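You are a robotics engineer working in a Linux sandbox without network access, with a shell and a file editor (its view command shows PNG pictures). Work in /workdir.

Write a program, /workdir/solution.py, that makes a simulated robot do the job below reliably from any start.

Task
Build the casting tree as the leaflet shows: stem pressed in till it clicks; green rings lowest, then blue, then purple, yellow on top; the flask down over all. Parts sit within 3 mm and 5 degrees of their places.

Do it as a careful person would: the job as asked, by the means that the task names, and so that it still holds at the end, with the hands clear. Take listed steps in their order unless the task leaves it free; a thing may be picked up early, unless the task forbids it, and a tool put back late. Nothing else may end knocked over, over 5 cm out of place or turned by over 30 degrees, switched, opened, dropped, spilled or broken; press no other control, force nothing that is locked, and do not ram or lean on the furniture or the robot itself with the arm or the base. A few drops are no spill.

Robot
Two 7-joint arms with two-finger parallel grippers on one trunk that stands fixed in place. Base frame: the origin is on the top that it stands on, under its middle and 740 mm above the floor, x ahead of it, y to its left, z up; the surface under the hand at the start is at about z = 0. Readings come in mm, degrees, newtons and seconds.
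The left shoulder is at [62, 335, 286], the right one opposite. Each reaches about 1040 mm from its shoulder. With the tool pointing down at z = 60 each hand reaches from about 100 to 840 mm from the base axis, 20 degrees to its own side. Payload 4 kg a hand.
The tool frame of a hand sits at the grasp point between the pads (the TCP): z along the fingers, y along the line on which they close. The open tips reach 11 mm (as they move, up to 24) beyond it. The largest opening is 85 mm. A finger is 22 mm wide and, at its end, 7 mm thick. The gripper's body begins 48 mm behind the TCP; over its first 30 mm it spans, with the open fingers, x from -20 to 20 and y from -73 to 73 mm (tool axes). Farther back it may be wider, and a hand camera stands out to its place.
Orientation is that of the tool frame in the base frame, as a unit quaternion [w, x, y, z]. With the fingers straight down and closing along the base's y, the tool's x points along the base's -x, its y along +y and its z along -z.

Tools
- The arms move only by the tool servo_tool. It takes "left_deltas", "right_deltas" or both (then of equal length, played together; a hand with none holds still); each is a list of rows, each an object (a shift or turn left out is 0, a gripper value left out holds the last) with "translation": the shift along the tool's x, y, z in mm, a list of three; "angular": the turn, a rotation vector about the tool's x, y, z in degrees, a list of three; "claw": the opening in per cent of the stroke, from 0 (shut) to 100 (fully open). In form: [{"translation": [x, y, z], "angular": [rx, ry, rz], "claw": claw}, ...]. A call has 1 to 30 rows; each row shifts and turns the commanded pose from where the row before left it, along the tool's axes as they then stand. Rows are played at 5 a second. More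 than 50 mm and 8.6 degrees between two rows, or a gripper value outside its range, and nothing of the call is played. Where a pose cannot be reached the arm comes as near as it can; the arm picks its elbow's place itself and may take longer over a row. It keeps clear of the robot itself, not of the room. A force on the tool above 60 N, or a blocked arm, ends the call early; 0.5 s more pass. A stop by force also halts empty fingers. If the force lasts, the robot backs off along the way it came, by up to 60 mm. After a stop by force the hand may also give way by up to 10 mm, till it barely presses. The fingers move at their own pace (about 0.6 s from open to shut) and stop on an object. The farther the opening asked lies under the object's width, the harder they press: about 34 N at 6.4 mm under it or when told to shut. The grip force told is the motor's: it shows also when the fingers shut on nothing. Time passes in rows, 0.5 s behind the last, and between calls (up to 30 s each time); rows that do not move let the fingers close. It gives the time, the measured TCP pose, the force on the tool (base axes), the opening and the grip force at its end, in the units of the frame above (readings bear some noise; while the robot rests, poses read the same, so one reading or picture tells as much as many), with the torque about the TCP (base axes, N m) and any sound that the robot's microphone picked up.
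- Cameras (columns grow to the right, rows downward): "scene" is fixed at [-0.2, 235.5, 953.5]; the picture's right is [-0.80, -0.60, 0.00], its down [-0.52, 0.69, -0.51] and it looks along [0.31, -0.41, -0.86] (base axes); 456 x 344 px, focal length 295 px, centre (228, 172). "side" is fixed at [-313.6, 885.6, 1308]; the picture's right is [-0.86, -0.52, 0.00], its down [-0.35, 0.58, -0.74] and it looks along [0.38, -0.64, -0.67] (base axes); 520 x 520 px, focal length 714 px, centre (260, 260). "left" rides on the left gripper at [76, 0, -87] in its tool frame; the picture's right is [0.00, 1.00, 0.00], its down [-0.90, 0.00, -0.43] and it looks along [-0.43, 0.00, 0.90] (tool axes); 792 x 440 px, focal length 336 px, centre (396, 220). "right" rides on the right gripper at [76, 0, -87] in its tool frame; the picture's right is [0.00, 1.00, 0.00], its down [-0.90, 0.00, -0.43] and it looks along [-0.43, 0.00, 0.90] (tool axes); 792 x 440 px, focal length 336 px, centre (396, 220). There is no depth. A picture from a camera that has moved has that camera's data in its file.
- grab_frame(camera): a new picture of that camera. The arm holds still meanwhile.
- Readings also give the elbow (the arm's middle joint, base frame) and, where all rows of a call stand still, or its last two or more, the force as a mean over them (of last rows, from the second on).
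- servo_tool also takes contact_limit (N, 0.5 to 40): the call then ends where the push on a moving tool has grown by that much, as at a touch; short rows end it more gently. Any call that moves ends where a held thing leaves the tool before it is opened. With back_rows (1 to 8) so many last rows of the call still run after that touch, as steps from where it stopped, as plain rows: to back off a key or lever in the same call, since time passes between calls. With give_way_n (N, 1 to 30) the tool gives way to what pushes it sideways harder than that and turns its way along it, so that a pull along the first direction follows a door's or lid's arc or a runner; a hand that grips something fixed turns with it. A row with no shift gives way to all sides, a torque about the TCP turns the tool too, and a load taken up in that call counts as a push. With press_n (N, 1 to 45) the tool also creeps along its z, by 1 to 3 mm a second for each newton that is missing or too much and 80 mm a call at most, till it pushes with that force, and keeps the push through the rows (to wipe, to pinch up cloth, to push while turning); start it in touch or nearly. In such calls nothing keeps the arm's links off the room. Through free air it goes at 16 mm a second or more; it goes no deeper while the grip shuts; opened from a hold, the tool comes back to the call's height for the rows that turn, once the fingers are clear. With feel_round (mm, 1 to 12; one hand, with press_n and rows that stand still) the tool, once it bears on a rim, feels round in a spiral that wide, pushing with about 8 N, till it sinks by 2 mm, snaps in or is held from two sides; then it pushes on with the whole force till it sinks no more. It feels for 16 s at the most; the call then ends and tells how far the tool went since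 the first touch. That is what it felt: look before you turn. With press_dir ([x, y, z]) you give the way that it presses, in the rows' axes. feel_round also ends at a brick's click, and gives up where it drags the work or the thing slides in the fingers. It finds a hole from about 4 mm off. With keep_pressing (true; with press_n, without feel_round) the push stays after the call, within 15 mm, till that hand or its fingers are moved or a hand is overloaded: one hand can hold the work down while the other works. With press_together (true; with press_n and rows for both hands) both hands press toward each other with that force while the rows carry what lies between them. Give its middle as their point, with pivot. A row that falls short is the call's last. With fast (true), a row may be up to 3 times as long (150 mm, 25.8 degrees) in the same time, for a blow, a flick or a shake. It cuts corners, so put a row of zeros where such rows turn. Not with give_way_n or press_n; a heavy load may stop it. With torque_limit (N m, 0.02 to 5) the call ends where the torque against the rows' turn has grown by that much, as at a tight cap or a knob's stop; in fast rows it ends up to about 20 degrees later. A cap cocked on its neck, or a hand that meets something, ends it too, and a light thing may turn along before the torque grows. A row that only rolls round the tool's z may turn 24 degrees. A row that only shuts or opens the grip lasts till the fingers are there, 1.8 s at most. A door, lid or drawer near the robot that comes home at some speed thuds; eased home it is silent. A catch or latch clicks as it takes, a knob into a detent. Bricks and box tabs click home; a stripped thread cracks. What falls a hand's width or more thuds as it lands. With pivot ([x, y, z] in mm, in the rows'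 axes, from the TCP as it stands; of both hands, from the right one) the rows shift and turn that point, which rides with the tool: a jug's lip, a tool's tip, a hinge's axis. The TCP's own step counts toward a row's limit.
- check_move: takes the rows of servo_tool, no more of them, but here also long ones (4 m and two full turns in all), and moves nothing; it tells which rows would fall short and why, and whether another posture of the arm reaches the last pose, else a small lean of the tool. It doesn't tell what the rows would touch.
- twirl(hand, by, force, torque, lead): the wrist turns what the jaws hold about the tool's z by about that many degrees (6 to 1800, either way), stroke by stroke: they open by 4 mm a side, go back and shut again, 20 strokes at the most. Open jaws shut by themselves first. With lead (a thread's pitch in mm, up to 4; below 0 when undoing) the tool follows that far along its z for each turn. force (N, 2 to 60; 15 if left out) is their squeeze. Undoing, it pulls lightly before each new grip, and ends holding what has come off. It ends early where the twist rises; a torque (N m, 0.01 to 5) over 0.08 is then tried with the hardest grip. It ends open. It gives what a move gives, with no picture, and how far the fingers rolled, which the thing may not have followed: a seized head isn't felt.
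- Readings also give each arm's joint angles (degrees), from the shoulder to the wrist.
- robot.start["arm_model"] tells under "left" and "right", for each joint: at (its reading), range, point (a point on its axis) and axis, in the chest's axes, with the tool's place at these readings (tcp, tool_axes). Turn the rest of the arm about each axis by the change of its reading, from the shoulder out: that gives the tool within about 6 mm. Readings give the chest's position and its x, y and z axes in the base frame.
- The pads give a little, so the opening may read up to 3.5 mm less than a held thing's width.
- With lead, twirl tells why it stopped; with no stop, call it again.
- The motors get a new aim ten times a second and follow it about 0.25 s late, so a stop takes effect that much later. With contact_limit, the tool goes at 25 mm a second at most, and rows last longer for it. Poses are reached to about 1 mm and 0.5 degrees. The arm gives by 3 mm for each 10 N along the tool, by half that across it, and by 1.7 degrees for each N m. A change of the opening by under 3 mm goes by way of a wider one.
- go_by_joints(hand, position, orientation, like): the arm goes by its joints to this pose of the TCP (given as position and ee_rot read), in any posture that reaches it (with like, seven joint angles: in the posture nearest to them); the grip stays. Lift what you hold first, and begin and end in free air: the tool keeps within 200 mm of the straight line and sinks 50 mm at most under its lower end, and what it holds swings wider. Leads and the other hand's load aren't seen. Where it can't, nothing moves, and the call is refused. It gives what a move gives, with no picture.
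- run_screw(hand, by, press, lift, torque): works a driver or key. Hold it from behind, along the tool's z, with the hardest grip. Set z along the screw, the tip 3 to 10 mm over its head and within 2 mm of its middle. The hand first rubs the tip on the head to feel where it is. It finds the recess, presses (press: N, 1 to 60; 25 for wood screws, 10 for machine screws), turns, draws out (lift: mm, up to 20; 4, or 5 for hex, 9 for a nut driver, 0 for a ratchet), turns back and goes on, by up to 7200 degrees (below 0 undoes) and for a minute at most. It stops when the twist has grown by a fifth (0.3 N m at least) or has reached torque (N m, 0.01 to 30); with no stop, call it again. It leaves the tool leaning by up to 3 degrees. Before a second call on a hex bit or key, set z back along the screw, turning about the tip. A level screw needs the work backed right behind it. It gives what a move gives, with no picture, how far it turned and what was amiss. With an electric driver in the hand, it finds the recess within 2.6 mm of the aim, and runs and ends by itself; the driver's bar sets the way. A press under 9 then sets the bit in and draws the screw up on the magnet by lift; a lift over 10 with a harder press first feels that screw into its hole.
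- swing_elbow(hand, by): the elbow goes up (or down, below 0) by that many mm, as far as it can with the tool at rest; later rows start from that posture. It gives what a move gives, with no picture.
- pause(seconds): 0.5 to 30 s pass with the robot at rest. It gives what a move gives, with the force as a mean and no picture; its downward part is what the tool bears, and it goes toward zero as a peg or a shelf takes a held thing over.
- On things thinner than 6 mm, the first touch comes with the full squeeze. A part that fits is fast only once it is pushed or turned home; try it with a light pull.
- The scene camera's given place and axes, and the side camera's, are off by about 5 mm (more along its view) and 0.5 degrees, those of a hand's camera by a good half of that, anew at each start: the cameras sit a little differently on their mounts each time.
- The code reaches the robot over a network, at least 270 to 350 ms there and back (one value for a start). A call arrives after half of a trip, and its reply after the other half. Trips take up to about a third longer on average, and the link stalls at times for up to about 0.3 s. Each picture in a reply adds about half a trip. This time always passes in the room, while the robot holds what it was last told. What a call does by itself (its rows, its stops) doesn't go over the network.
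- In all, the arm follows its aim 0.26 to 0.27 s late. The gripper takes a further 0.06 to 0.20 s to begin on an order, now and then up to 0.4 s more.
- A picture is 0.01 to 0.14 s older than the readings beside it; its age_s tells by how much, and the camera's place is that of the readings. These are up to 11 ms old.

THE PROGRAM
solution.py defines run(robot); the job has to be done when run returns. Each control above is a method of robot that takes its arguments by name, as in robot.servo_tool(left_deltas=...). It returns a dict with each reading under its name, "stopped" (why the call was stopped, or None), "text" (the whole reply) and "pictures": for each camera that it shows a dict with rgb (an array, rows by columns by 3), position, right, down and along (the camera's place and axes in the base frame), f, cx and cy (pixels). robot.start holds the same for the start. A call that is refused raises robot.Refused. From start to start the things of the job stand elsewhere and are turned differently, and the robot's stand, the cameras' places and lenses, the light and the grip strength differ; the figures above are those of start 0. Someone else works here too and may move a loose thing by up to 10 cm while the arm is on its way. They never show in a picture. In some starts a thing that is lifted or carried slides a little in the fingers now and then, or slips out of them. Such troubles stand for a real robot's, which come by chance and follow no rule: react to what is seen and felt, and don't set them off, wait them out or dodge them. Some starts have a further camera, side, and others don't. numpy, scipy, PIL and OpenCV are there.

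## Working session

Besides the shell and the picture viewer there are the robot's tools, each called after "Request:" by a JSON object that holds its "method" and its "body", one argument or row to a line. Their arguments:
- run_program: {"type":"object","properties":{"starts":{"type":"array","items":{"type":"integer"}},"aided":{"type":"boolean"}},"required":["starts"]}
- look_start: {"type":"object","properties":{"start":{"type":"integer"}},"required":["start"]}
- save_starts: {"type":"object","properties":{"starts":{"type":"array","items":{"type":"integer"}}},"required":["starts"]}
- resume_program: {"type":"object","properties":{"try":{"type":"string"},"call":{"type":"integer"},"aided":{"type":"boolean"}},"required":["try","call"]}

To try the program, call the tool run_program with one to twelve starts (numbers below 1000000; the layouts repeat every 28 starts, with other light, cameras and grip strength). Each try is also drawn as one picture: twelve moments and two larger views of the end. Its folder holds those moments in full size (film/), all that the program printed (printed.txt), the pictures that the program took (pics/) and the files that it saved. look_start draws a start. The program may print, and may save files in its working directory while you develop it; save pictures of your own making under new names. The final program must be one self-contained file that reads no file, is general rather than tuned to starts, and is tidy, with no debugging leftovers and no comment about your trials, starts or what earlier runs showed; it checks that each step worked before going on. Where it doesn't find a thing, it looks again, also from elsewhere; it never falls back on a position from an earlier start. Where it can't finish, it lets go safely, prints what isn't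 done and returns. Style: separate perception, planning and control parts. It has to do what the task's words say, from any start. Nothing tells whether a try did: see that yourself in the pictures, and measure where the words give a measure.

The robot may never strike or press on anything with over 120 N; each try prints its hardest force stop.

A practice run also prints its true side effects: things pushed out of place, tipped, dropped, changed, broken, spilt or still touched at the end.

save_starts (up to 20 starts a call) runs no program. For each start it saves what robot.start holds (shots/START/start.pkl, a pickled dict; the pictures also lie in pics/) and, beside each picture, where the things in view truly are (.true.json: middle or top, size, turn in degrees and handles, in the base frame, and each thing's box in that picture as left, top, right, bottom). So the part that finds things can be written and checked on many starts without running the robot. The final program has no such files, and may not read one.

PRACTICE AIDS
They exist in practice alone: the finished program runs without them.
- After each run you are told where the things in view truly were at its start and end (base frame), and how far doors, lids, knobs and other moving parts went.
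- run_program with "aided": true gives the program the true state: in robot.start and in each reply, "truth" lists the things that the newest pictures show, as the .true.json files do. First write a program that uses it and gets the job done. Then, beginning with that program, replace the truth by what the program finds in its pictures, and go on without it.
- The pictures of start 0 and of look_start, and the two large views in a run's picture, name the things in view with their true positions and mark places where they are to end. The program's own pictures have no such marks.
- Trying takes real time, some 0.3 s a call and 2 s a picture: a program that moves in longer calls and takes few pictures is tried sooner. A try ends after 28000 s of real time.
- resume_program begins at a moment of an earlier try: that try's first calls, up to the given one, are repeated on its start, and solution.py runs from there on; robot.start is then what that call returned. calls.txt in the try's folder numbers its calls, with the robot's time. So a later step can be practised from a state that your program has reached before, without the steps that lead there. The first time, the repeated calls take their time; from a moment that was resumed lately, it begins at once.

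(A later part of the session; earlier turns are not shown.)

```bash
cd /workdir && cat src/3c_fit.py src/3d_bench.py
```

```text
# ======================================================================================
# Perception: poses of known shapes
# ======================================================================================

Fit = namedtuple("Fit", "pose quality doubt")


def best_first(fits):
    return sorted(fits, key=lambda found: -found.quality)


def moved(pose, change, axes):
    """The pose shifted along and turned about the given axes, through its own origin."""
    return Pose(pose.p + axes @ change[:3], turn(axes @ change[3:]) @ pose.R)


def facing(views, point, most=6):
    """The nearest views that show the point."""
    return sorted((view for view in views if view.shows(point)), key=lambda view: view.distance(point))[:most]


def search(kind, guesses, views, spread, axes=np.eye(3)):
    """The pose near one of the guesses at which the shape lies on its own colour and covers it best."""
    rng, shape, windows = np.random.default_rng(0), SHAPES[kind], []
    skin = shape.skin[rng.permutation(len(shape.skin))[:120]]
    p, R = np.array([pose.p for pose in guesses]), np.array([pose.R for pose in guesses])
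    middle = (p + R @ shape.middle).mean(0)
    for view in views:
        scale = view.focal / view.distance(middle)
        half = int(scale * (1.3 * shape.radius + 2 * max(spread[:3]))) + 2
        corner = np.round(view.project(middle)) - half
        tint = sample(view.tint(kind), np.mgrid[:2 * half, :2 * half].T + corner)
        spots = np.argwhere(tint.T > 0.5).astype(np.float32)
        windows.append((view, scale, corner, tint, spots[rng.permutation(len(spots))[:50]]))
    for share in (1, 0.7, 0.5, 0.35, 0.25, 0.15, 0.1):
        parents = np.resize(np.arange(len(p)), max(200, 8 * len(p)))
        changes = rng.normal(size=(len(parents), 6)) * spread * share
        changes[:len(p)] = 0
        p, R = p[parents] + changes[:, :3] @ axes.T, turn(changes[:, 3:] @ axes.T) @ R[parents]
        points, score = skin @ R.transpose(0, 2, 1) + p[:, None], np.zeros(len(p))
        for view, scale, corner, tint, spots in windows:
            pixels = (view.project(points) - corner).astype(np.float32)
            blur = np.clip(0.4 * share * max(spread[:3]) * scale, 0.7, 12)
            score += sample(cv2.GaussianBlur(tint, (0, 0), blur), pixels).mean(1)
            if len(spots) > 5:
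                squares = ((pixels ** 2).sum(2)[..., None] - 2 * pixels @ spots.T).min(1) + (spots ** 2).sum(1)
                score += np.exp(-squares / (0.16 * shape.radius * scale) ** 2).mean(1)
        best = np.argsort(-score)[:int(25 * share) + 3]
        p, R = p[best], R[best]
    return Pose(p[0], R[0])


def outline_edges(kind, pose, view, reach):
    """The outline's points that the view shows, their normals, where their edges are, and which are clear."""
    points, normals = outline(SHAPES[kind], pose, view)
    shown = view.shows(pose(points))
    points, normals = points[shown], normals[shown]
    tint = view.darkness if kind == "flask" else view.tint(kind)
    edges = (points, normals, *find_edges(view, tint, view.project(pose(points)), normals, reach))
    if kind != "flask":
        return edges
    body = points[:, 2] < -10
    return [np.concatenate([side[body], rim]) for side, rim in zip(edges, rim_edges(pose, view, reach))]


def rim_edges(pose, view, reach):
    """The same for the flask's upper rim, which shows as a thin bright line."""
    points = circle(FLASK_RADIUS, 0, 240)
    pixels = view.project(pose(points))
    normals = unit(view.project(pose(points * 1.01)) - pixels)
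    along = unit(np.roll(pixels, -1, 0) - np.roll(pixels, 1, 0))
    normals = unit(normals - along * (normals * along).sum(1, keepdims=True))
    steps = np.arange(-reach - 5, reach + 5.01, 0.25)
    profile = np.log(sample(view.image, pixels[:, None] + normals[:, None] * steps[:, None]).mean(-1) + 10)
    half = np.clip(view.focal / np.linalg.norm(pose(points) - view.pose.p, axis=1), 1, 2.5)[:, None, None]
    apart = (steps[20:-20, None] - steps) / half
    weights = [np.exp(-(apart - side) ** 2) for side in (0, -2, 2)]
    middle, inside, outside = [(w * profile[:, None]).sum(2) / w.sum(2) for w in weights]
    ridge = middle - np.maximum(inside, outside)
    found = pixels + normals * steps[20:-20][ridge.argmax(1), None]
    shown = view.shows(pose(points))
    return points[shown], normals[shown], found[shown], ridge.max(1)[shown] > 0.04


def fit(kind, pose, views, slack, axes=np.eye(3), start=None, reaches=(4, 2.5, 1.5, 1.5)):
    """Fits the shape's outline to the views. Slack is how far it may plausibly be off the given pose.

    Quality is the share of the outline that is confirmed; doubt is the spread left in the six numbers.
    """
    change, slack = np.zeros(7), np.r_[slack, 0.3] + 1e-4
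    if start is not None:
        change[:6] = np.r_[(start.p - pose.p) @ axes, turn_vector(start.R @ pose.R.T) @ axes]

    def errors(change):
        at = moved(pose, change[:6], axes)
        return np.concatenate([((view.project(at(points)) - found) * normals).sum(1) + change[6]
                               for view, (points, normals, found, _) in zip(views, edges)])

    for reach in reaches:
        edges = [outline_edges(kind, moved(pose, change[:6], axes), view, reach) for view in views]
        clear = np.concatenate([edge[3] for edge in edges] + [np.zeros(0, bool)])
        if clear.sum() < 12:
            return Fit(pose, 0.0, slack[:6])
        change, error, doubt = settle(errors, change, slack, 0.25 * reach, clear)
    return Fit(moved(pose, change[:6], axes), float(np.mean(clear & (np.abs(error) < 0.8))), doubt[:6])


# ======================================================================================
# Perception: finding the things on the bench
# ======================================================================================

RESTING = np.array([1, 1, 0.1, 0.1, 0.1, 1.0])
CELL, CEILING = 5.0, 275.0


def bench_grid(cell, z=0.0):
    xs, ys = np.meshgrid(*[np.arange(low, high, cell) for low, high in BENCH.T], indexing="ij")
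    return np.stack([xs, ys, np.full_like(xs, z)], -1)


def sweep(kind, views, z, pattern, cell=2.5):
    """Scores for a level pattern (a function of the radius) at height z, all over the bench."""
    grid = bench_grid(cell, z)
    radii = np.hypot(*np.mgrid[-36:37, -36:37]) * cell
    kernel = pattern(radii).astype(np.float32)
    kernel = np.where(kernel > 0, kernel / kernel[kernel > 0].sum(), kernel / max(-kernel[kernel < 0].sum(), 1e-6))
    total, count = 0, 1.0
    for view in views:
        pixels = view.project(grid)
        shown = sample(view.unhidden, pixels)
        weight = cv2.filter2D(shown, -1, kernel.clip(0)) ** 4
        total = total + weight * np.sqrt(cv2.filter2D(sample(view.tint(kind), pixels) * shown, -1, kernel).clip(0))
        count = count + weight
    return grid, total / count


def peaks(grid, scores, apart, least, most):
    """The places of the highest scores, each the highest within so many cells."""
    top = (scores == ndimage.maximum_filter(scores, 2 * apart + 1)) & (scores > least)
    return grid[top][np.argsort(-scores[top])[:most]]


def ring_at(kind, place, views, reach=4.0):
    """The best fit of a ring near a place: upright in a rack, lying flat, or propped on something."""
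    tilt, height = LYING[kind]
    level = min((0, RACK_TOP, BASE_FLOOR), key=lambda z: abs(z + height - place[2]))
    flat = [spun(yaw, np.r_[place[:2], level + height]) @ Pose(R=turn(EAST * tilt)) for yaw in range(0, 360, 20)]
    trials = [(flat, [reach, reach, 0.4, 0.5, 0.5, 12], 0.06), (flat, [reach, reach, 4, 10, 10, 12], 0)]
    if place[2] > RACK_TOP + 10:
        upright = [spun(yaw, np.r_[place[:2], RACKED_HEIGHT]) for yaw in range(0, 180, 20)]
        trials.insert(0, (upright, [reach, reach, 0.4, 0.4, 0.4, 12], 0.12))
    scored = []
    for guesses, spread, bonus in trials:
        start = search(kind, guesses, views, np.array(spread) * [1, 1, 0.5, 0.5, 0.5, 1])
        found = fit(kind, start, views, spread, reaches=(2.5, 1.5, 1.5))
        scored.append((found.quality + bonus, found))
        if found.quality > 0.6:
            break
    return max(scored, key=lambda entry: entry[0])[1]


def find_rings(kind, views, most):
    """Fits of the rings of one colour, the best first."""
    sweeps = [sweep(kind, views, z, lambda r: (r < 14) * 1.0 - (np.abs(r - 21) < 3)) for z in (4, 19, RACKED_HEIGHT)]
    grids, scores = map(np.array, zip(*sweeps))
    level = scores.argmax(0)[None]
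    grid = np.take_along_axis(grids, level[..., None], 0)[0]
    places = peaks(grid, scores.max(0), 7, 0.12, most + 3)
    fits = [ring_at(kind, place, facing(views, place)) for place in places]
    kept = []
    for found in best_first(fits):
        if all(np.linalg.norm(found.pose.p - other.pose.p) > 12 for other in kept):
            kept.append(found)
    return kept


def find_stem(views):
    """The best fit of the stem, standing on its foot or lying."""
    fits = []
    for place in peaks(*sweep("stem", views, 60, lambda r: (r < 14) * 1.0), 12, 0.2, 3):
        near, spread = facing(views, place), np.array([5, 5, 0.3, 0.2, 0.2, 10])
        guesses = [spun(yaw, np.r_[place[:2], -STEM_FOOT]) for yaw in range(0, 90, 15)]
        fits.append(fit("stem", search("stem", guesses, near, spread), near, spread))
    return best_first(fits)


def find_base(views):
    fits = []
    for place in peaks(*sweep("base", views, 40, lambda r: (r < 55) * 1.0 - (np.abs(r - 76) < 8)), 20, 0.3, 3):
        near = facing(views, place)
        first = fit("base", Pose(place * [1, 1, 0]), near, RESTING * 10, reaches=(10, 5, 2)).pose
        tabs = np.concatenate([box((-8, 8), (y, y + 6), (4, 4)) for y in (-66, 60)])
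        darkness = [sum(sample(1 - view.tint("wood"), view.project(spun(yaw, first.p)(tabs))).sum() for view in near)
                    for yaw in range(0, 180, 3)]
        fits.append(fit("base", spun(3 * np.argmax(darkness), first.p), near, RESTING * 5))
    return best_first(fits)


def find_flask(views):
    pattern = lambda r: (np.abs(r - FLASK_RADIUS) < 2) * 1.0 - (np.abs(np.abs(r - FLASK_RADIUS) - 7) < 2)
    fits = [fit("flask", Pose(place), facing(views, place), RESTING * [5, 5, 5, 5, 5, 0])
            for place in peaks(*sweep("flask", views, FLASK_HEIGHT, pattern), 10, 0.1, 3)]
    return best_first(fits)


FINDERS = {"base": find_base, "stem": find_stem, "flask": find_flask}


def carve(views, flask):
    """Heights under which unknown things may stand: what lies before visible bench is free."""
    ground = bench_grid(CELL).astype(np.float32)
    heights = np.full(ground.shape[:2], CEILING)
    for view in views:
        hidden = paint(view.blank(), [view.project(flask(SHAPES["flask"].corners * 1.05))] if flask else [])
        bench = np.maximum.reduce([view.tint(kind) for kind in ("wood", "yellow")]) > 0.5
        bench = cv2.erode((bench * view.unhidden * (1 - hidden)).astype(np.float32), np.ones((4, 4)))
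        for z in np.arange(0, min(CEILING, view.pose.p[2] - 40), 6.0):
            open_ = heights > z
            heights[open_] = np.where(sample(bench, view.project(ground[open_] + UP * z)) > 0.9, z, heights[open_])
    return heights


# ======================================================================================
# Perception: what is known about the bench
# ======================================================================================

class Thing:
    """A part of the job. Its place is "loose", "held" or "built" (where it belongs)."""

    def __init__(self, kind, pose, place="loose"):
        self.kind, self.pose, self.place = kind, pose, place

    @property
    def skin(self):
        return self.pose(SHAPES[self.kind].skin)

    @property
    def lying(self):
        return self.pose.axis[2] < 0.55


class Bench:
    """The things that have been found, and the heights of whatever else stands around."""

    def __init__(self, things=(), heights=None):
        self.things, self.heights = list(things), heights

    def without(self, thing):
        return Bench([other for other in self.things if other is not thing], self.heights)

    def all(self, kind, place=None):
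        return [thing for thing in self.things if thing.kind == kind and place in (None, thing.place)]

    def one(self, kind):
        return next(iter(self.all(kind)), None)

    def missing(self):
        return [kind for kind, count in COUNTS.items() if len(self.all(kind)) < count]

    def take_stock(self, views):
        """Finds anew all that is neither built in nor held."""
        self.things = [thing for thing in self.things if thing.place != "loose"]
        for kind in self.missing():
            wanted = COUNTS[kind] - len(self.all(kind))
            fits = find_rings(kind, views, wanted) if kind in RINGS else FINDERS[kind](views)
            fits = [found for found in fits if found.quality > (0.25 if kind in RINGS else 0.4)]
            self.things += [Thing(kind, found.pose, "built" if kind == "base" else "loose") for found in fits[:wanted]]
        flask = self.one("flask")
        self.heights = ndimage.grey_opening(ndimage.grey_closing(carve(views, flask and flask.pose), 3), 2)
        ground = bench_grid(CELL)[..., :2]
        shoulders = np.linalg.norm(np.abs(ground) - [50, 320], axis=-1) < 130
        self.heights[shoulders] = self.heights[shoulders].clip(0, RACK_TOP + 1)
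        for thing in self.things:
            self.clear_under(thing)

    def clear_under(self, thing):
        """Takes a known thing out of the heights, as its own shape describes it better."""
        if thing.place == "held":
            return
        skin = thing.skin
        if thing.kind in RINGS:
            racked = not thing.lying and abs(thing.pose.p[2] - RACKED_HEIGHT) < 4
            spots, reach, level = (thing.pose.p[None], 80, RACK_TOP + 1) if racked else (skin, 9, skin[:, 2].min())
            level = min(level, RACK_TOP + 1) * (level > 5)
        else:
            spots, reach, level = np.r_[skin, np.linspace(skin.mean(0), skin[::7], 6).reshape(-1, 3)], 16, 0
        near = cKDTree(spots[:, :2]).query(bench_grid(CELL)[..., :2], distance_upper_bound=reach)[0] < reach
        near &= (self.heights < skin[:, 2].max() + 80) | (thing.kind in ("flask", "base"))
        self.heights[near] = self.heights[near].clip(0, level)


def free_spots(bench, thing):
    """Places on the bench with much room around, away from the things that are still to be reached."""
    ground = bench_grid(CELL)
    others = [other for other in bench.things if other is not thing]
    room = np.minimum(ndimage.distance_transform_edt(np.pad(bench.heights == 0, 1))[1:-1, 1:-1] * CELL,
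                      cKDTree(np.concatenate([other.skin[::5, :2] for other in others])).query(ground[..., :2])[0])
    needed = [other.pose.p[:2] for other in others if other.place == "loose" or other.kind == "base"]
    score = room.clip(0, 110) + 0.3 * cKDTree(needed).query(ground[..., :2])[0].clip(0, 260)
    way = np.linalg.norm((ground - thing.pose.p)[..., :2], axis=-1)
    handy = np.all(np.abs(ground[..., :2] - [340, -140]) < [200, 345], -1) & ((way > 110) | (thing.place == "held"))
    return peaks(ground, (score - 0.06 * way) * handy * (room > (75 if thing.kind == "flask" else 45)), 12, 0, 4)


GOOD = 0.45


def locate(thing, views):
    """The fit of a loose thing in close views, if it is still about where it was."""
    loose = thing.lying or thing.pose.axis[2] < 0.98
    slack = np.array([3, 3, 1, 3, 3, 8] if loose else [3, 3, 0.5, 1, 1, 8 * (thing.kind != "flask")])
    found = fit(thing.kind, thing.pose, views, slack, reaches=(6, 4, 2, 1.5, 1.5))
    if found.quality < 0.65 and thing.kind in RINGS:
        found = best_first([found, ring_at(thing.kind, thing.pose.p, views, 5)])[0]
    good = found.quality > (0.3 if thing.kind == "flask" else GOOD)
    return found if good and np.linalg.norm(found.pose.p - thing.pose.p) < 9 else None


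def locate_held(kind, hold, view):
    """The fit of a held thing, as its pose in the tool frame. It may have slid or swung between the pads."""
    expected, axes = view.tool @ hold, view.tool.R
    if kind == "flask":
        best = fit(kind, expected, [view], np.array([4, 1, 3, 1.5, 3, 0]), axes, reaches=(14, 8, 4, 2, 1.5, 1.5))
    else:
        slack = np.array([1.5, 0.3, 1.5, 3, 5, 3] if kind in RINGS else [1.5, 0.3, 1.5, 1, 3, 5])
        best = fit(kind, expected, [view], slack, axes, reaches=(6, 4, 2, 1.5, 1.5))
        for wider in (2.5, 5):
            if best.quality < 0.65:
                spread = slack * [wider, 1, wider, 2, wider, 2]
                start = search(kind, [expected], [view], spread, axes)
                other = fit(kind, expected, [view], spread, axes, start)
                best = other if other.quality > best.quality + 0.05 else best
    return best._replace(pose=view.tool.inverse() @ best.pose)


def seated(home, kind):
    """How a ring rests in its socket: those on the side sag outward in the play that they have."""
    outward = 0 if kind == "yellow" else np.sign(home.R[2, 1])
    return home @ Pose(-UP * PEG_TIP, turn(EAST * 5 * outward)) @ Pose(UP * (PEG_TIP + 0.3))


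def judge_ring(kind, home, views):
    """The fit of a ring that was put into its socket, and whether it sits right."""
    expected = seated(home, kind)
    found = fit(kind, expected, views, np.array([1, 1, 1, 3, 3, 5]), expected.R, reaches=(5, 3, 1.5, 1.5))
    if found.quality < 0.55:
        spread = np.array([3, 3, 4, 6, 6, 25])
        other = fit(kind, search(kind, [expected], views, spread, expected.R), views, spread, expected.R)
        found = other if other.quality > found.quality + 0.1 else found
    offset = min((expected.offset_to(found.pose @ spun(yaw)) for yaw in (0, 180)), key=lambda o: abs(o[5]))
    return found, abs(offset[2]) < 2.2 and np.linalg.norm(offset[:2]) < 4.5 and abs(offset[5]) < 4
```

```bash
cd /workdir && cat src/4a_kin.py src/4b_plan.py
```

```text
# ======================================================================================
# Planning
# ======================================================================================

def straight(start, goal, step=45.0):
    """The poses after start on the straight way to goal, one for each row."""
    distance, angle = start.apart(goal)
    count = int(np.ceil(max(distance / step, angle / 8.0) - 1e-6))
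    return [start.toward(goal, k / count) for k in range(1, count + 1)]


class Chain:
    """Kinematics of one arm, for many postures at once."""

    def __init__(self, model, chest, side):
        self.side = side
        self.zero, self.limits = np.array(model["at"]), np.array(model["range"])
        self.points, self.axes = np.array(model["point"]) + chest, unit(model["axis"])
        self.tool = Pose(np.add(model["tcp"], chest), Rotation.from_matrix(np.transpose(model["tool_axes"])).as_matrix())
        self.skews = np.array([np.cross(np.eye(3), axis) for axis in self.axes])

    def forward(self, joints):
        """Tool positions and axes, and each joint's place and axis."""
        angles = np.radians(np.atleast_2d(joints) - self.zero)[..., None, None]
        R, t = np.tile(np.eye(3), (len(angles), 1, 1)), np.zeros((len(angles), 3))
        places, axes = [], []
        for j, skew in enumerate(self.skews):
            places.append(R @ self.points[j] + t)
            axes.append(R @ self.axes[j])
            R = R @ (np.eye(3) + np.sin(angles[:, j]) * skew + (1 - np.cos(angles[:, j])) * (skew @ skew))
            t = places[-1] - R @ self.points[j]
        return R @ self.tool.p + t, R @ self.tool.R, np.stack(places, 1), np.stack(axes, 1)

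    def poses(self, joints):
        return [Pose(p, R) for p, R in zip(*self.forward(joints)[:2])]

    def solve(self, poses, seeds=None, rounds=45):
        """Elbow-up postures for the poses, and how far each stays from the limits (below 0: none found)."""
        p, R = np.array([pose.p for pose in poses]), np.array([pose.R for pose in poses])
        if seeds is None:
            reach = p - 300 * R[:, :, 2] - self.points[1]
            seeds = np.tile([0.0, 25, 0, 95, 0, 60, 0], (len(p), 1))
            seeds[:, 0] = np.degrees(np.arctan2(reach[:, 1], reach[:, 0])) * self.axes[0, 2]
        q = np.array(np.broadcast_to(seeds, (len(p), 7)), float)
        for k in range(rounds):
            at, axes_now, places, axes = self.forward(q)
            error = np.c_[(p - at) / 300, Rotation.from_matrix(R @ axes_now.transpose(0, 2, 1)).as_rotvec()]
            Jt = np.concatenate([np.cross(axes, at[:, None] - places) / 300, axes], 2)
            J = Jt.transpose(0, 2, 1)
            inverse = Jt @ np.linalg.inv(J @ Jt + 1e-3 * np.eye(6))
            step = (inverse @ error[..., None])[..., 0]
            if k < rounds - 5:
                wish = np.cross(axes, places[:, 3:4] - places)[..., 2] / 400 * (np.arange(7) < 3)
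                wish += (np.clip(self.limits[:, 0] + 25 - q, 0, None) - np.clip(q - self.limits[:, 1] + 25, 0, None)) / 40
                step += 0.3 * (wish - (inverse @ (J @ wish[..., None]))[..., 0])
            q += np.degrees(step * np.minimum(1, 0.5 / np.abs(step).max(1, keepdims=True).clip(1e-9)))
            q[:, ::2] = (q[:, ::2] + 180) % 360 - 180
        at, axes_now, _, _ = self.forward(q)
        reached = (np.linalg.norm(p - at, axis=1) < 1) & (np.linalg.norm(R - axes_now, axis=(1, 2)) < 0.02)
        return q, np.where(reached, self.slack(q), -1.0)

    def slack(self, joints):
        return np.minimum(joints - self.limits[:, 0], self.limits[:, 1] - joints).min(-1)


def tool_centres(poses, balls):
    return np.array([pose(balls[:, :3]) for pose in poses])


def load_balls(kind, hold):
    """Balls on a held thing, in the tool frame."""
    skin = SHAPES[kind].skin
    size = SHAPES[kind].radius / 6
    points = skin[np.unique(np.round(skin / size), axis=0, return_index=True)[1]]
    return np.c_[hold(points), np.full(len(points), size / 3)]


class Scene:
    """The obstacles, apart from one thing that is being handled."""

    def __init__(self, bench, handled=None):
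        self.heights = bench.heights
        ground, lowest = bench_grid(CELL), ndimage.minimum_filter(bench.heights, 3)
        clouds = [ground[(lowest < z) & (z < self.heights)] + UP * z for z in np.arange(3, CEILING, 6)]
        clouds.append((ground + UP * self.heights[..., None])[self.heights > 0])
        points = np.concatenate(clouds + [thing.skin for thing in bench.things
                                          if thing is not handled and thing.place != "held"])
        self.floor, self.spot = 0.0, np.zeros(3)
        if handled is not None and handled.lying and handled.place == "loose":
            self.floor, self.spot = handled.skin[:, 2].min(), handled.pose.p
            points = points[(np.linalg.norm(points - self.spot, axis=1) > 45) | (points[:, 2] > self.floor + 3)]
        self.points = cKDTree(points)

    def clearance(self, poses, balls, most=16.0):
        """The least room around the balls at each tool pose. Fingertips may come close to what they pick from."""
        centres, radii = tool_centres(poses, balls), balls[:, 3]
        room = np.empty(centres.shape[:2])
        for group in (radii < 8, (radii >= 8) & (radii < 20), radii >= 20):
            reach = most + radii[group].max(initial=0)
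            room[:, group] = self.points.query(centres[:, group], distance_upper_bound=reach)[0] - radii[group]
        cells = np.round((centres[..., :2] - BENCH[0]) / CELL).astype(int).clip(0, np.array(self.heights.shape) - 1)
        room[centres[..., 2] < self.heights[cells[..., 0], cells[..., 1]] - 3] = -9
        floor = np.where(np.linalg.norm(centres - self.spot, axis=-1) < 45, self.floor, 0)
        room = np.minimum(room, (centres[..., 2] - radii - floor) * np.where(radii < 4, 6, 1) + (radii < 4) * 6)
        return room.min(1).clip(None, most)

    def room_along(self, ways, balls):
        """The least clearance on each of several equally long lists of poses."""
        room = np.full(len(ways), 16.0)
        for stage in zip(*ways):
            open_ = np.flatnonzero(room > LEAST_ROOM)
            if len(open_):
                room[open_] = np.minimum(room[open_], self.clearance([stage[i] for i in open_], balls))
        return room


LEAST_ROOM = 0.8
HANGING = turn(unit([1, 1, 0]) * 180)
WIDTHS = {"stem": 9.5, "green": 22.8, "blue": 22.7, "purple": 22.2, "yellow": 22.8, "flask": 4.0}
OPENINGS = {"stem": 24.0, "green": 31.0, "blue": 31.0, "purple": 31.0, "yellow": 31.0, "flask": 20.0}
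STANDOFFS = {"stem": 34.0, "green": 30.0, "blue": 30.0, "purple": 30.0, "yellow": 30.0, "flask": 172.0}
HOVER = 45.0

Grip = namedtuple("Grip", "pose hold cost")
Plan = namedtuple("Plan", "arm grip target cost")


def alike(kind, pose):
    """The poses in which a thing looks and fits the same."""
    return [pose @ spun(yaw) for yaw in range(0, 360, {"stem": 90, "flask": 15}.get(kind, 180))]


def backed(tool, distance):
    return tool.shifted(-distance * tool.axis)


def grips(thing):
    """Ways to hold a thing: one of its alike poses, that pose in the tool frame, and what speaks against it."""
    if thing.lying:
        return lying_grips(thing)
    if thing.kind == "flask":
        holds = [(Pose([0, side * (FLASK_RADIUS - 1), -depth], HANGING), cost)
                 for side in (1, -1) for depth, cost in ((4, 0), (-3, 0.5))]
    elif thing.kind == "stem":
        holds = [(Pose([0, 0, 17.5], turn(NORTH * lean) @ HANGING @ turn(UP * yaw)), abs(lean) / 15)
                 for lean in (0, 15, -12, 30, 45) for yaw in (0, 22.5, 45, 67.5)]
    else:
        holds = [(Pose([x, 0, z], turn(NORTH * lean) @ HANGING), ((lean - 22) / 22) ** 2 + abs(x) / 8 + (z - 17) / 5)
                 for lean in (2, 12, 22, 32, 42, 55, 70) for x, z in ((0, 17), (0, 19), (4, 18.5), (-4, 18.5))]
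    return [Grip(pose, hold, cost) for pose in alike(thing.kind, thing.pose) for hold, cost in holds]


def lying_grips(thing):
    """The pads take a lying thing with their lowest corners, which stay just off its support."""
    found, height = [], thing.pose.p[2] - thing.skin[:, 2].min()
    sides = [(0, lean) for lean in (48, 38, 28, 15, 0, -15, -30)] + [(180, lean) for lean in (-15, 0, 15, 30)]
    twists = (0, 16, -16, 32, -32) if thing.kind in RINGS else (0,)
    for (flip, lean), twist, list_ in itertools.product(sides, twists, (0, 6, -6) if thing.kind in RINGS else (0,)):
        R = pointing_down(np.zeros(3), heading(thing.pose.axis) + flip + twist, lean).R @ turn(EAST * list_)
        down = -R[2]
        corner = np.array([6 * np.clip(4 * down[0], -1, 1), 0, 18.8])
        spot = corner + unit(down * [1, 0, 1]) * max(0, 5.8 + 21 * abs(down[1]) - height)
        cost = flip / 180 + abs(twist) / 12 + abs(list_) / 3
        found.append(Grip(thing.pose, Pose(spot, R.T @ thing.pose.R), cost))
    return found


def way_out(thing):
    """The step that takes a thing clear of where it stands."""
    return UP * 30 if thing.lying or thing.kind not in RINGS else thing.pose.axis * 24


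def pick_way(thing, grip):
    tool = grip.pose @ grip.hold.inverse()
    hover = backed(tool, HOVER)
    lifted = tool.shifted(way_out(thing))
    return [tool, backed(tool, 10), backed(tool, 25), hover, tool.toward(lifted, 0.5), lifted, hover.shifted(UP * 40)]


def place_way(kind, hold, target):
    tool = target @ hold.inverse()
    before = tool.shifted(approach(kind, target))
    return [tool, backed(tool, 10), backed(tool, 25), backed(tool, HOVER), tool.toward(before, 0.5), before,
            before.shifted(UP * 40)]


def approach(kind, target):
    """The step from a target out to where the way in begins."""
    return (target.axis if target.axis[2] > 0.55 else UP) * STANDOFFS[kind]


def way_costs(scene, ways, kind, arms):
    """For each arm and way, what speaks against it: little room, a leaning tool, joints near their limits."""
    costs = np.full((len(arms), len(ways)), np.inf)
    leans = np.array([angle_between(way[0].axis, -UP) for way in ways])
    chosen = np.flatnonzero(leans < 96)
    room = scene.room_along([ways[i] for i in chosen], hand_balls(OPENINGS[kind]))
    chosen, room = chosen[room > LEAST_ROOM], room[room > LEAST_ROOM]
    for row, arm in zip(costs, arms if len(chosen) else []):
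        joints, slack = arm.chain.solve([ways[i][0] for i in chosen])
        for stage in (3, -1):
            others, more = arm.chain.solve([ways[i][stage] for i in chosen], joints, 14)
            slack = np.minimum(slack, np.where(np.abs(others - joints).max(1) < 120, more, -1))
        aside = np.array([max(0, -arm.side * ways[i][0].p[1] - 100) for i in chosen])
        row[chosen] = np.where(slack > 3, 7 / room + 10 / slack.clip(1) + (leans[chosen] / 45) ** 2 + aside / 150, np.inf)
    return costs


def plan_transfer(bench, thing, targets, arms, options=None):
    """The best arm, grip (of the options, if given) and target for moving a thing. Targets are (pose, cost)."""
    if not targets:
        return None
    scene, options = Scene(bench, thing), options or grips(thing)
    if thing.place == "held":
        first = np.zeros((len(arms), len(options)))
    else:
        first = way_costs(scene, [pick_way(thing, grip) for grip in options], thing.kind, arms)
        first += [grip.cost for grip in options]
        first += [[0.0 if arm.busy else 0.5] for arm in arms]
    keys = [np.r_[grip.hold.p, grip.hold.R.ravel()].round(2).tobytes() for grip in options]
    ranked = [i for i in np.argsort(first.min(0)) if np.isfinite(first[:, i].min())]
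    holds = dict(list({keys[i]: options[i].hold for i in ranked}.items())[:max(12, 150 // len(targets))])
    ends = [(key, pose, cost) for key in holds for target, cost in targets for pose in alike(thing.kind, target)]
    if not ends:
        return None
    second = way_costs(scene, [place_way(thing.kind, holds[key], pose) for key, pose, _ in ends], thing.kind, arms)
    second += [cost for *_, cost in ends]
    same = np.array(keys, object)[:, None] == np.array([key for key, *_ in ends], object)
    total = np.where(same, first[:, :, None] + second[:, None], np.inf)
    a, g, e = np.unravel_index(total.argmin(), total.shape)
    return Plan(arms[a], options[g], ends[e][1], total[a, g, e]) if np.isfinite(total.min()) else None


def plan_route(scene, chain, joints, start, goal, balls, step):
    """Rows from start to goal: up, across by way of the joints, and down, no higher than need be."""
    final, slack = chain.solve([goal])
    for height in (0, 110, 160, 210, 260, 310, 345, 380, 420) if slack[0] > 0 else ():
        over = [pose.shifted(UP * max(0, height - pose.p[2])) for pose in (start, goal)]
        ends, slack = chain.solve(over, np.array([joints, final[0]]), 25)
        if slack.min() < 0:
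            continue
        dense, across = chain.poses(np.linspace(*ends, 150)), [over[0]]
        for pose, after in zip(dense[1:], dense[2:]):
            distance, angle = across[-1].apart(after)
            if distance > step or angle > 7.5:
                across.append(pose)
        corners = [start] + across + [over[1], goal]
        rows = [row for a, b in zip(corners, corners[1:]) for row in straight(a, b, step + 2)]
        if scene is None:
            if height > CEILING + 50:
                return rows
            continue
        fine = [row for a, b in zip(corners, corners[1:]) for row in straight(a, b, 12)] or [goal]
        free = np.array([min(np.linalg.norm((row.p - end.p)[:2]) + 3 * row.apart(end)[1] for end in (start, goal))
                         for row in fine])
        least = min(scene.clearance([start, goal], balls).min(), 2.0) - 1
        if np.all(scene.clearance(fine, balls, 25) >= np.minimum(least + 0.4 * free, 22)):
            return rows
    return None


def homes(bench, kind):
    """The targets, still empty, where things of this kind belong."""
    base, stem = bench.one("base").pose, bench.one("stem")
    tree = stem.pose if stem and stem.place == "built" else base @ Pose(UP * STEM_SEAT)
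    if kind in RINGS:
        poses = [tree @ mouth @ Pose(UP * (PEG_TIP - SOCKET_DEPTH)) for mouth in socket_mouths(kind)]
    else:
        poses = [tree if kind == "stem" else base @ Pose(UP * (BASE_FLOOR + FLASK_HEIGHT))]
    if kind == "yellow":
        poses = [min((poses[0] @ spun(yaw) for yaw in (0, 90)), key=lambda pose: abs(pose.R[:, 0] @ base.R[:, 1]))]
    taken = [thing.pose.p for thing in bench.all(kind, "built")]
    return [(pose, 0.0) for pose in poses if all(np.linalg.norm(pose.p - other) > 12 for other in taken)]


def resting_places(bench, thing, arms):
    """Targets on the bench for putting a thing by; a ring's cost is that of building it in from there."""
    spots = free_spots(bench, thing)
    if thing.kind not in RINGS:
        return [(Pose(spot + UP * (FLASK_HEIGHT if thing.kind == "flask" else -STEM_FOOT)), rank / 2)
                for rank, spot in enumerate(spots)]
    (tilt, height), targets = LYING[thing.kind], []
    for spot, yaw in itertools.product(spots[:3], range(0, 360, 90)):
        there = Thing(thing.kind, spun(yaw, spot + UP * (height + 3)) @ Pose(R=turn(EAST * tilt)))
        plain = [grip for grip in lying_grips(there) if grip.cost == 0]
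        plan = plan_transfer(bench.without(thing), there, homes(bench, thing.kind), arms, plain)
        targets += [(there.pose, plan.cost)] if plan else []
    return targets
```

```bash
cd /workdir && cat src/5_control.py src/log.py
```

```text
# ======================================================================================
# Control
# ======================================================================================

class Trouble(Exception):
    """A step did not go as planned; the job looks again and retries."""


class Stuck(Exception):
    """The job cannot be finished."""


class Arm:
    """One arm with its hand and camera. It tracks the commanded pose, which rows are relative to."""

    def __init__(self, robot, name):
        self.robot, self.name, self.reading = robot, name, robot.start
        self.side = 1 if name == "left" else -1
        self.chain = Chain(robot.start["arm_model"][name], robot.start["chest position"], self.side)
        self.camera = Camera()
        self.aim = self.pose
        self.load = self.hold = None
        self.busy = True
        self.heard = ""

    def sense(self, key):
        return np.array(self.reading[f"{self.name}_{key}"], float)

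    @property
    def pose(self):
        w, x, y, z = self.sense("ee_rot")
        return Pose(self.sense("position"), Rotation.from_quat([x, y, z, w]).as_matrix())

    @property
    def joints(self):
        return self.sense("joint angles")

    @property
    def gap(self):
        return float(self.sense("finger_gap"))

    @property
    def force(self):
        """The push on the tool; a mean where the last call ended at rest."""
        return self.sense("mean force" if f"{self.name}_mean force" in self.reading else "force")

    def _take(self, reply):
        self.reading = reply
        self.heard += str(reply.get("heard") or "")

    def follow(self, poses, gap=None, rest=2, touch=None):
        """Plays one row per pose. With touch (N) it ends at a contact, and returns whether it did."""
        poses = list(poses)
        poses += [poses[-1] if poses else self.aim] * rest
        limits = {"contact_limit": touch} if touch else {}
        for first in range(0, len(poses), 30):
            track = [self.aim] + poses[first:first + 30]
            steps = [a.offset_to(b) for a, b in zip(track, track[1:])]
            rows = [{"translation": s[:3].round(4).tolist(), "angular": s[3:].round(4).tolist()} for s in steps]
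            if gap is not None:
                rows[0]["claw"] = float(np.clip(100 * gap / STROKE, 0, 100))
            self._take(self.robot.servo_tool(**{f"{self.name}_deltas": rows}, **limits))
            stopped = self.reading["stopped"]
            if not stopped:
                self.aim = track[-1]
            elif touch and "as was asked" in stopped:
                way = unit(track[-1].p - track[0].p + 1e-9)
                self.aim = Pose(track[0].p + way * ((self.pose.p - track[0].p) @ way), track[0].R)
                self.wait()
                return True
            else:
                self.aim = self.pose
                raise Trouble(f"the {self.name} arm was stopped: {stopped}")
        return False

    def move(self, *goals, step=45.0, **options):
        """Goes in straight lines through the goals."""
        poses, last = [], self.aim
        for goal in goals:
            poses += straight(last, goal, step)
            last = goal
        return self.follow(poses, **options)

    def wait(self, seconds=0.5):
        self._take(self.robot.pause(seconds=seconds))

    def settle(self):
        """Waits until the tool is at rest."""
        for _ in range(8):
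            before = self.pose
            self.wait()
            distance, angle = before.apart(self.pose)
            if distance < 0.25 and angle < 0.12:
                break

    def open(self, gap):
        self.load = self.hold = None
        self.follow([], gap=gap, rest=1)

    def shut(self):
        self.follow([], gap=0, rest=1)

    def repose(self, joints):
        """Takes up another posture for the pose that the tool has."""
        x, y, z, w = Rotation.from_matrix(self.aim.R).as_quat().tolist()
        try:
            self._take(self.robot.go_by_joints(hand=self.name, position=self.aim.p.tolist(),
                                               orientation=[w, x, y, z], like=joints.tolist()))
        except self.robot.Refused:
            return
        if self.reading["stopped"]:
            self.aim = self.pose
            raise Trouble(f"the {self.name} arm was stopped: {self.reading['stopped']}")

    def look(self):
        self.settle()
        picture = self.robot.grab_frame(camera=self.name)["pictures"][self.name]
        return self.camera.view(picture, self.pose.p, self.gap)




# ---- development logging (not part of the final program)
import pickle, time, traceback
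np.set_printoptions(suppress=True, precision=2, linewidth=200)
_F = open("log.txt", "w"); _B = []; _N = [0]; _T0 = time.time()
def _log(*a):
    t = max(x.reading["time"] for x in _B[0].arms) if _B else 0
    print(f"[{t:6.1f} {time.time() - _T0:5.0f}]", *a, file=_F, flush=True)
def _ps(p): return f"{p.p.round(1)} ax{p.axis.round(3)} yaw{heading(p.R[:, 0]):.1f}"
def _wrap(owner, name, after=None, before=None):
    d = globals() if owner is None else None
    raw = d[name] if d else owner.__dict__[name]; static = isinstance(raw, staticmethod); f = raw.__func__ if static else raw
    def g(*a, **k):
        if before: before(*a, **k)
        r = f(*a, **k)
        if after: after(r, *a, **k)
        return r
    if d: d[name] = g
    else: setattr(owner, name, staticmethod(g) if static else g)
_wrap(Builder, "__init__", lambda r, b, robot: _B.append(b))
_ids = {}
def _saved(v, cam, *a):
    _N[0] += 1; v.n = _N[0]
    pickle.dump(dict(rgb=v.rgb, f=v.focal, p=v.tool.p, R=v.tool.R, gap=v.gap, name=[x.name for x in _B[0].arms if x.camera is cam][0],
                     mount=(cam.mount.p, cam.mount.R), wood=cam.wood, truth=_ids.get('truth'),
                     things=[(t.kind, t.pose.p, t.pose.R, t.place) for t in _B[0].bench.things],
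                     hold=[(x.load.kind, x.hold.p, x.hold.R) for x in _B[0].arms if x.load]), open(f"v{v.n:03d}.pkl", "wb"))
_wrap(Camera, "view", _saved)
_NAMES = {'signet ring pattern': 'green', 'plain band pattern': 'blue', 'claw ring pattern': 'purple', 'crest ring pattern': 'yellow', 'wax stem': 'stem', 'casting flask': 'flask'}
def _true(kind, pose):
    up = {'stem': 51.5, 'flask': 76, 'blue': 9.9}.get(kind, 8.5); c = pose(-UP * up)
    T = [t for t in _ids.get('truth') or [] if _NAMES.get(t['name']) == kind]
    if not T: return ''
    t = min(T, key=lambda t: np.linalg.norm(t['centre'] - c))
    return f"TRUE d{(c - t['centre']).round(1)} yaw{t['yaw']:.0f} tilt{t['tilt']} (mine {angle_between(pose.axis, UP):.1f})"
def _stock(r, b, views):
    _log("STOCK missing", b.missing(), [(t.kind, t.pose.p.round().tolist()) for t in b.things if t.place == 'loose' or t.kind == 'base'])
    pickle.dump(([(t.kind, t.pose.p, t.pose.R, t.place) for t in b.things], b.heights), open(f"bench{_N[0]:03d}.pkl", "wb"))
_wrap(Bench, "take_stock", _stock)
_wrap(None, "calibrate", lambda r, v: _log("CAL", CAMERA_MOUNT.offset_to(v[0].camera.mount), v[0].camera.wood))
_wrap(Builder, "choose", lambda r, b, k: _log("CHOOSE", r[0].kind, r[0].pose.p.round(), r[1].arm.name, f"cost {r[1].cost:.1f}", "hold", _ps(r[1].grip.hold), "to", r[1].target.p.round(), r[2]))
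_wrap(None, "locate", lambda r, t, v: _log(" locate", v[0].n, t.kind, r and (f"q{r.quality:.2f}", (r.pose.p - t.pose.p).round(1).tolist(), round(r.pose.apart(t.pose)[1], 1), _true(t.kind, r.pose))))
_wrap(None, "locate_held", lambda r, k, h, v: _log(" held", v.n, f"q{r.quality:.2f} gap{v.gap}", "d", (r.pose.p - h.p).round(1), turn_vector(r.pose.R @ h.R.T).round(1), _true(k, v.tool @ r.pose)))
_wrap(None, "judge_ring", lambda r, k, h, v: _log(" judge", v[0].n, k, f"q{r[0].quality:.2f}", r[1], seated(h, k).offset_to(r[0].pose).round(1), _true(k, r[0].pose)))
_wrap(Builder, "line_up", lambda r, b, arm, t, *a: _log(" lineup", (r.p - t.p).round(2)))
_wrap(Builder, "push_in", lambda r, arm, t, *a: _log(" push left", round(r, 1), "off", t.offset_to(arm.pose @ arm.hold).round(1), "F", (arm.force @ t.R).round(1), arm.heard[-60:]))
_wrap(Builder, "measure_tree", lambda r, b, arm, s: _log(" tree", _ps(s.pose), _true('stem', s.pose)))
_wrap(Builder, "travel", lambda r, b, arm, g, gap, high: high or _log("  at", arm.name, g.p.round(), "q", arm.joints.round().astype(int), "elbow", arm.sense("elbow").round().astype(int)))
_wrap(Arm, "shut", lambda r, arm: _log(" shut", arm.gap, arm.force.round(1)))
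_wrap(Arm, "_take", lambda r, arm, reply: (reply["stopped"] or reply.get("heard")) and _log("   reply", str(reply["stopped"])[:200], reply.get("heard"), arm.pose.p, arm.force))
_wrap(Trouble, "__init__", before=lambda e, m: _log("TROUBLE", m)) if "__init__" in Trouble.__dict__ else setattr(Trouble, "__init__", lambda e, m: (Exception.__init__(e, m), _log("TROUBLE", m))[0])
_run = run
class _Spy:
    def __init__(s, r): s.r = r
    def __getattr__(s, k): return getattr(s.r, k)
    def grab_frame(s, **k):
        r = s.r.grab_frame(**k); _ids['truth'] = r.get('truth'); return r
def run(robot):
    pickle.dump({k: v for k, v in robot.start.items() if k != 'pictures'}, open("start.pkl", "wb"))
    try: _run(_Spy(robot))
    except Exception: _log(traceback.format_exc()); print(traceback.format_exc()[-600:])
    _log("END")
```

```bash
cd /workdir && cat src/6_job.py
```

```text
# ======================================================================================
# The job
# ======================================================================================

# Where the right hand looks from (x, y, z, yaw, lean); the left one mirrors it about the bench's middle.
LOOKOUTS = [(400, -400, 335, 85, 0), (470, -330, 335, 130, 0), (540, -250, 345, 180, 14),
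            (330, -170, 335, 180, -4), (400, -130, 335, 230, 10), (340, -330, 335, 262, 0)]
MOST_TROUBLES = 14


class Builder:
    def __init__(self, robot):
        self.robot = robot
        self.arms = [Arm(robot, "right"), Arm(robot, "left")]
        self.bench = Bench()
        self.surveys = 0

    # Getting about

    def go(self, arm, goal, gap=None, high=False):
        """Takes the tool to a pose in free air, once the other arm is out of the way."""
        for other in self.arms:
            if other is not arm and other.busy:
                self.park(other)
        arm.busy = True
        self.travel(arm, goal, gap, high)

    def travel(self, arm, goal, gap, high):
        balls, step = hand_balls(max(gap or 0, arm.gap)), 45
        if arm.load:
            balls = np.r_[balls, load_balls(arm.load.kind, arm.hold)]
            step = 20 if arm.load.kind == "flask" else 35
        scene = None if high else Scene(self.bench)
        rows = plan_route(scene, arm.chain, arm.joints, arm.aim, goal, balls, step)
        if rows is None:
            raise Trouble(f"there is no clear way for the {arm.name} hand")
        arm.follow(rows, gap=gap, rest=3)
        distance, angle = arm.pose.apart(goal)
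        if distance > 8 or angle > 3:
            arm.settle()
            distance, angle = arm.pose.apart(goal)
        if distance > 8 or angle > 3:
            arm.aim = arm.pose
            raise Trouble(f"the {arm.name} hand fell short of its goal")

    def park(self, arm):
        self.travel(arm, pointing_down([330, arm.side * 560 - 50, 380], -arm.side * 90), None, True)
        arm.busy = False

    # Looking

    def survey(self):
        """Looks over the whole bench with both hands, and again from elsewhere while something is missing."""
        views = []
        for shift, swing in ((0, 0), (45, 25), (-45, -25)):
            for arm in sorted(self.arms, key=lambda arm: not arm.busy):
                own = []
                for x, y, z, yaw, lean in LOOKOUTS:
                    place = [x - abs(shift), y + shift if arm.side < 0 else -130 - y - shift, z]
                    self.go(arm, pointing_down(place, -arm.side * (yaw + swing), lean), STROKE, high=True)
                    own.append(arm.look())
                if not self.surveys:
                    calibrate(own)
                views += own
            self.surveys += 1
            self.bench.take_stock(views)
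            if not self.bench.missing():
                return

    def measure_hold(self, arm):
        """Takes a picture and learns from it how the load sits in the hand."""
        view = arm.look()
        if abs(arm.gap - WIDTHS[arm.load.kind]) > 0.8 * WIDTHS[arm.load.kind]:
            raise Trouble(f"the {arm.load.kind} part is not in the hand")
        found = locate_held(arm.load.kind, arm.hold, view)
        if found.quality > 0.3:
            arm.hold = found.pose
        return view, found.quality > 0.3

    # Picking up

    def choose(self, kind):
        """The thing to take next and the plan for it; that may be to put something by first."""
        bench, things = self.bench, self.bench.all(kind, "loose")
        if not things:
            raise Trouble(f"no {kind} part was found")
        plans = [(thing, plan_transfer(bench, thing, homes(bench, kind), self.arms), True) for thing in things]
        if not any(plan for _, plan, _ in plans):
            flask, aside = bench.one("flask"), list(things)
            if flask and any(plan_transfer(bench.without(flask), thing, homes(bench, kind), self.arms) for thing in things):
                aside = [flask]
            plans = [(thing, plan_transfer(bench, thing, resting_places(bench, thing, self.arms), self.arms), False)
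                     for thing in aside]
        if not any(plan for _, plan, _ in plans):
            raise Trouble(f"no hand can get at a {kind} part")
        return min((entry for entry in plans if entry[1]), key=lambda entry: entry[1].cost)

    def pick(self, thing, plan):
        """Looks at the thing from close by and takes it. Returns False if it needs a new plan."""
        arm, hold, kind = plan.arm, plan.grip.hold, thing.kind
        thing.pose = plan.grip.pose
        planned = thing.pose @ hold.inverse()
        self.go(arm, backed(planned, HOVER), OPENINGS[kind])
        found = locate(thing, [arm.look()])
        if found is None:
            raise Trouble(f"the {kind} part is not where it was")
        thing.pose = min(alike(kind, found.pose), key=lambda pose: pose.apart(thing.pose)[1])
        tool = thing.pose @ hold.inverse()
        distance, angle = tool.apart(planned)
        if distance > 3 or angle > (2.5 if thing.lying else 6):
            return False
        arm.move(backed(tool, 28), rest=1)
        if thing.lying:
            self.feel_for_support(arm, tool, thing)
        elif arm.move(tool, step=4, touch=4):
            raise Trouble(f"the hand touched something on its way to the {kind} part")
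        hold = arm.pose.inverse() @ thing.pose
        arm.shut()
        if abs(arm.gap - WIDTHS[kind]) > 3.5:
            raise Trouble(f"the fingers missed the {kind} part")
        step = way_out(thing)
        arm.load, arm.hold, thing.place = thing, hold, "held"
        arm.move(arm.aim.shifted(step), step=5, rest=1)
        return True

    @staticmethod
    def feel_for_support(arm, tool, thing):
        """Brings the open fingers down around a lying thing until they are just off what it lies on."""
        if arm.move(tool.shifted(UP * 3), step=4, touch=3, rest=1):
            raise Trouble(f"the hand touched something on its way to the {thing.kind} part")
        if arm.move(tool, step=0.7, touch=2):
            arm.move(arm.aim.shifted(UP * 1.5))

    # Putting in place

    def deliver(self, arm, building):
        thing = arm.load
        self.measure_hold(arm)
        options, plan = [Grip(None, arm.hold, 0)], None
        if building:
            plan = plan_transfer(self.bench, thing, homes(self.bench, thing.kind), [arm], options)
        if plan is None:
            building = False
            plan = plan_transfer(self.bench, thing, resting_places(self.bench, thing, self.arms), [arm], options)
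        if plan is None:
            raise Trouble(f"there is no place for the {thing.kind} part as it is held")
        self.go(arm, (plan.target @ arm.hold.inverse()).shifted(approach(thing.kind, plan.target)))
        if not building:
            self.put_by(arm, plan.target)
        elif thing.kind == "flask":
            self.lower_flask(arm, plan.target)
        elif thing.kind == "stem":
            self.press_stem(arm, plan.target)
        else:
            self.insert_ring(arm, plan.target)

    def let_go(self, arm, pose, place):
        thing = arm.load
        arm.open(OPENINGS[thing.kind])
        thing.pose, thing.place = pose, place
        arm.move(backed(arm.aim, 20), step=4, rest=0)
        arm.move(backed(arm.aim, HOVER - 20), step=12, rest=1)

    def put_by(self, arm, target):
        thing = arm.load
        self.measure_hold(arm)
        tool = target @ arm.hold.inverse()
        arm.move(tool.shifted(UP * 12), step=15)
        arm.move(tool.shifted(-UP * 6), step=1.5, touch=6 if thing.kind == "flask" else 2)
        self.let_go(arm, arm.pose @ arm.hold, "loose")
        if thing.kind in RINGS:
            found = ring_at(thing.kind, thing.pose.p, [arm.look()])
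            thing.pose = found.pose

    def line_up(self, arm, target, distance, landmark):
        """Holds the load before its target. Returns the target as this hand's camera sees it from there."""
        for _ in range(4):
            before = arm.hold
            arm.move((target @ before.inverse()).shifted(target.axis * distance), step=8)
            view, seen = self.measure_hold(arm)
            if seen and before.apart(arm.hold)[0] < 2 and before.apart(arm.hold)[1] < 3:
                found = fit(landmark.kind, landmark.pose, [view], np.array([1, 1, 0.3, 0.1, 0.1, 0.5]))
                return target.shifted((found.pose.p - landmark.pose.p) * (found.quality > 0.4))
        raise Trouble(f"the {arm.load.kind} part cannot be made out in the hand")

    @staticmethod
    def push_in(arm, target, start, force):
        """Pushes the load along the target's axis until it meets this force. Returns how much is left to go."""
        tool = target @ arm.hold.inverse()
        arm.move(tool.shifted(target.axis * start), step=5, rest=3)
        arm.move(tool.shifted(-target.axis * 2.5), step=1.3, touch=force)
        return float(((arm.pose @ arm.hold).p - target.p) @ target.axis)

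    def press_stem(self, arm, home):
        stem = arm.load
        for _ in range(4):
            target = self.line_up(arm, home, STANDOFFS["stem"], self.bench.one("base"))
            arm.heard = ""
            left = self.push_in(arm, target, STEM_HOLE_DEPTH + 4, 6)
            if left < 6 and "snap" not in arm.heard:
                left = self.push_in(arm, target, left, 18)
            if "snap" in arm.heard:
                self.let_go(arm, home, "built")
                return self.measure_tree(arm, stem)
            arm.move(arm.aim.shifted(home.axis * (STANDOFFS["stem"] - left)), step=4)
        raise Trouble("the stem does not click in")

    def measure_tree(self, arm, stem):
        found = fit("stem", stem.pose, self.views_of_tree(arm, 3), np.array([1.5, 1.5, 1.5, 1, 1, 2]))
        if found.quality < GOOD or abs(found.pose.p[2] - stem.pose.p[2]) > 3:
            stem.place = "loose"
            raise Trouble("the stem does not sit in the base")
        stem.pose = found.pose

    def views_of_tree(self, arm, count):
        """Pictures of the tree from several sides."""
        base, scene, views = self.bench.one("base").pose, Scene(self.bench), []
        for yaw in np.linspace(0, 360, count, endpoint=False):
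            poses = []
            for lean, swing in itertools.product((-15, -5, 5), (0, 20, -20, 40, -40)):
                tool = pointing_down(np.zeros(3), yaw + swing, lean)
                camera = tool @ CAMERA_MOUNT
                poses.append(tool.shifted(base(UP * 115) - 200 * camera.axis - camera.p))
            usable = (arm.chain.solve(poses)[1] > 8) & (scene.clearance(poses, hand_balls(60)) > 12)
            if usable.any():
                self.go(arm, poses[usable.argmax()], 60)
                views.append(arm.look())
        return views

    def insert_ring(self, arm, home):
        ring = arm.load
        for aside in ((0, 0), (0, 0), (0, 1.3), (0, -1.3), (1.3, 0), (-1.3, 0)):
            target = self.line_up(arm, home, STANDOFFS[ring.kind] - 4, self.bench.one("stem")) @ Pose([*aside, 0])
            left = self.push_in(arm, target, SOCKET_DEPTH + 3, 5)
            if left < 2:
                self.let_go(arm, seated(home, ring.kind), "built")
                return self.check_ring(ring, home, [arm.look()])
            arm.move(arm.aim.shifted(home.axis * (SOCKET_DEPTH + 6 - left)), step=4, rest=0)
        raise Trouble(f"the {ring.kind} ring does not go into its socket")

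    def check_ring(self, ring, home, views):
        found, right = judge_ring(ring.kind, home, views)
        if found.quality < 0.25:
            ring.place = "loose"
            raise Trouble(f"the {ring.kind} ring is not in its socket")
        if not right:
            ring.pose, ring.place = found.pose, "loose"

    def lower_flask(self, arm, home):
        flask = arm.load
        for _ in range(3):
            for height in (STANDOFFS["flask"] - 8, 125, 85, 45, 18):
                touched = arm.move((home @ arm.hold.inverse()).shifted(UP * height), step=4, touch=2.5)
                if touched:
                    break
                self.measure_hold(arm)
                arm.move((home @ arm.hold.inverse()).shifted(UP * height), step=2, rest=1)
            if not touched and self.push_in(arm, home, 16, 8) < 2.5:
                self.let_go(arm, home, "built")
                arm.move(arm.aim.shifted(UP * 25))
                found = locate(flask, [arm.look()])
                if found is None or np.linalg.norm(found.pose.p - home.p) > 3:
                    flask.place = "loose"
                    raise Trouble("the flask does not sit on the base")
                return
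            arm.move(arm.aim.shifted(UP * 12), step=4)
            self.measure_hold(arm)
            arm.move((home @ arm.hold.inverse()).shifted(UP * STANDOFFS["flask"]), step=6)
        raise Trouble("the flask does not go down over the tree")

    # The whole

    def step(self, kind):
        arm = next((arm for arm in self.arms if arm.load), None)
        if arm:
            return self.deliver(arm, False)
        for _ in range(4):
            thing, plan, building = self.choose(kind)
            if self.pick(thing, plan):
                return self.deliver(plan.arm, building)
        raise Trouble(f"the {kind} part cannot be made out")

    def recover(self):
        """Gets the hands clear, and looks over the bench again unless one of them still holds something."""
        for arm in self.arms:
            if arm.busy:
                arm.wait()
                arm.aim = arm.pose
                if arm.load and abs(arm.gap - WIDTHS[arm.load.kind]) < 0.8 * WIDTHS[arm.load.kind]:
                    arm.move(arm.aim.shifted(UP * 25), step=5)
                    return
                if arm.load:
                    arm.load.place = "loose"
                arm.open(max(arm.gap + 8, 20) if arm.gap < 30 else arm.gap)
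                if arm.aim.p[2] < CEILING:
                    arm.move(backed(arm.aim, 30), step=6)
        self.survey()

    def build(self):
        troubles, action = 0, self.survey
        while True:
            try:
                if action:
                    action()
                    action = None
                if not self.bench.one("base"):
                    raise Stuck("the base was not found")
                kind = next((kind for kind in ORDER if homes(self.bench, kind)), None)
                if kind is None:
                    return
                self.step(kind)
            except (Trouble, self.robot.Refused) as trouble:
                troubles, action = troubles + 1, self.recover
                print(f"Trying again: {trouble}")
                if troubles > MOST_TROUBLES:
                    raise Stuck(str(trouble))


def run(robot):
    builder = Builder(robot)
    try:
        builder.build()
        print("The casting tree is built.")
    except Stuck as reason:
        print(f"Not finished: {reason}")
    for arm in builder.arms:
        if arm.busy:
            builder.park(arm)
```

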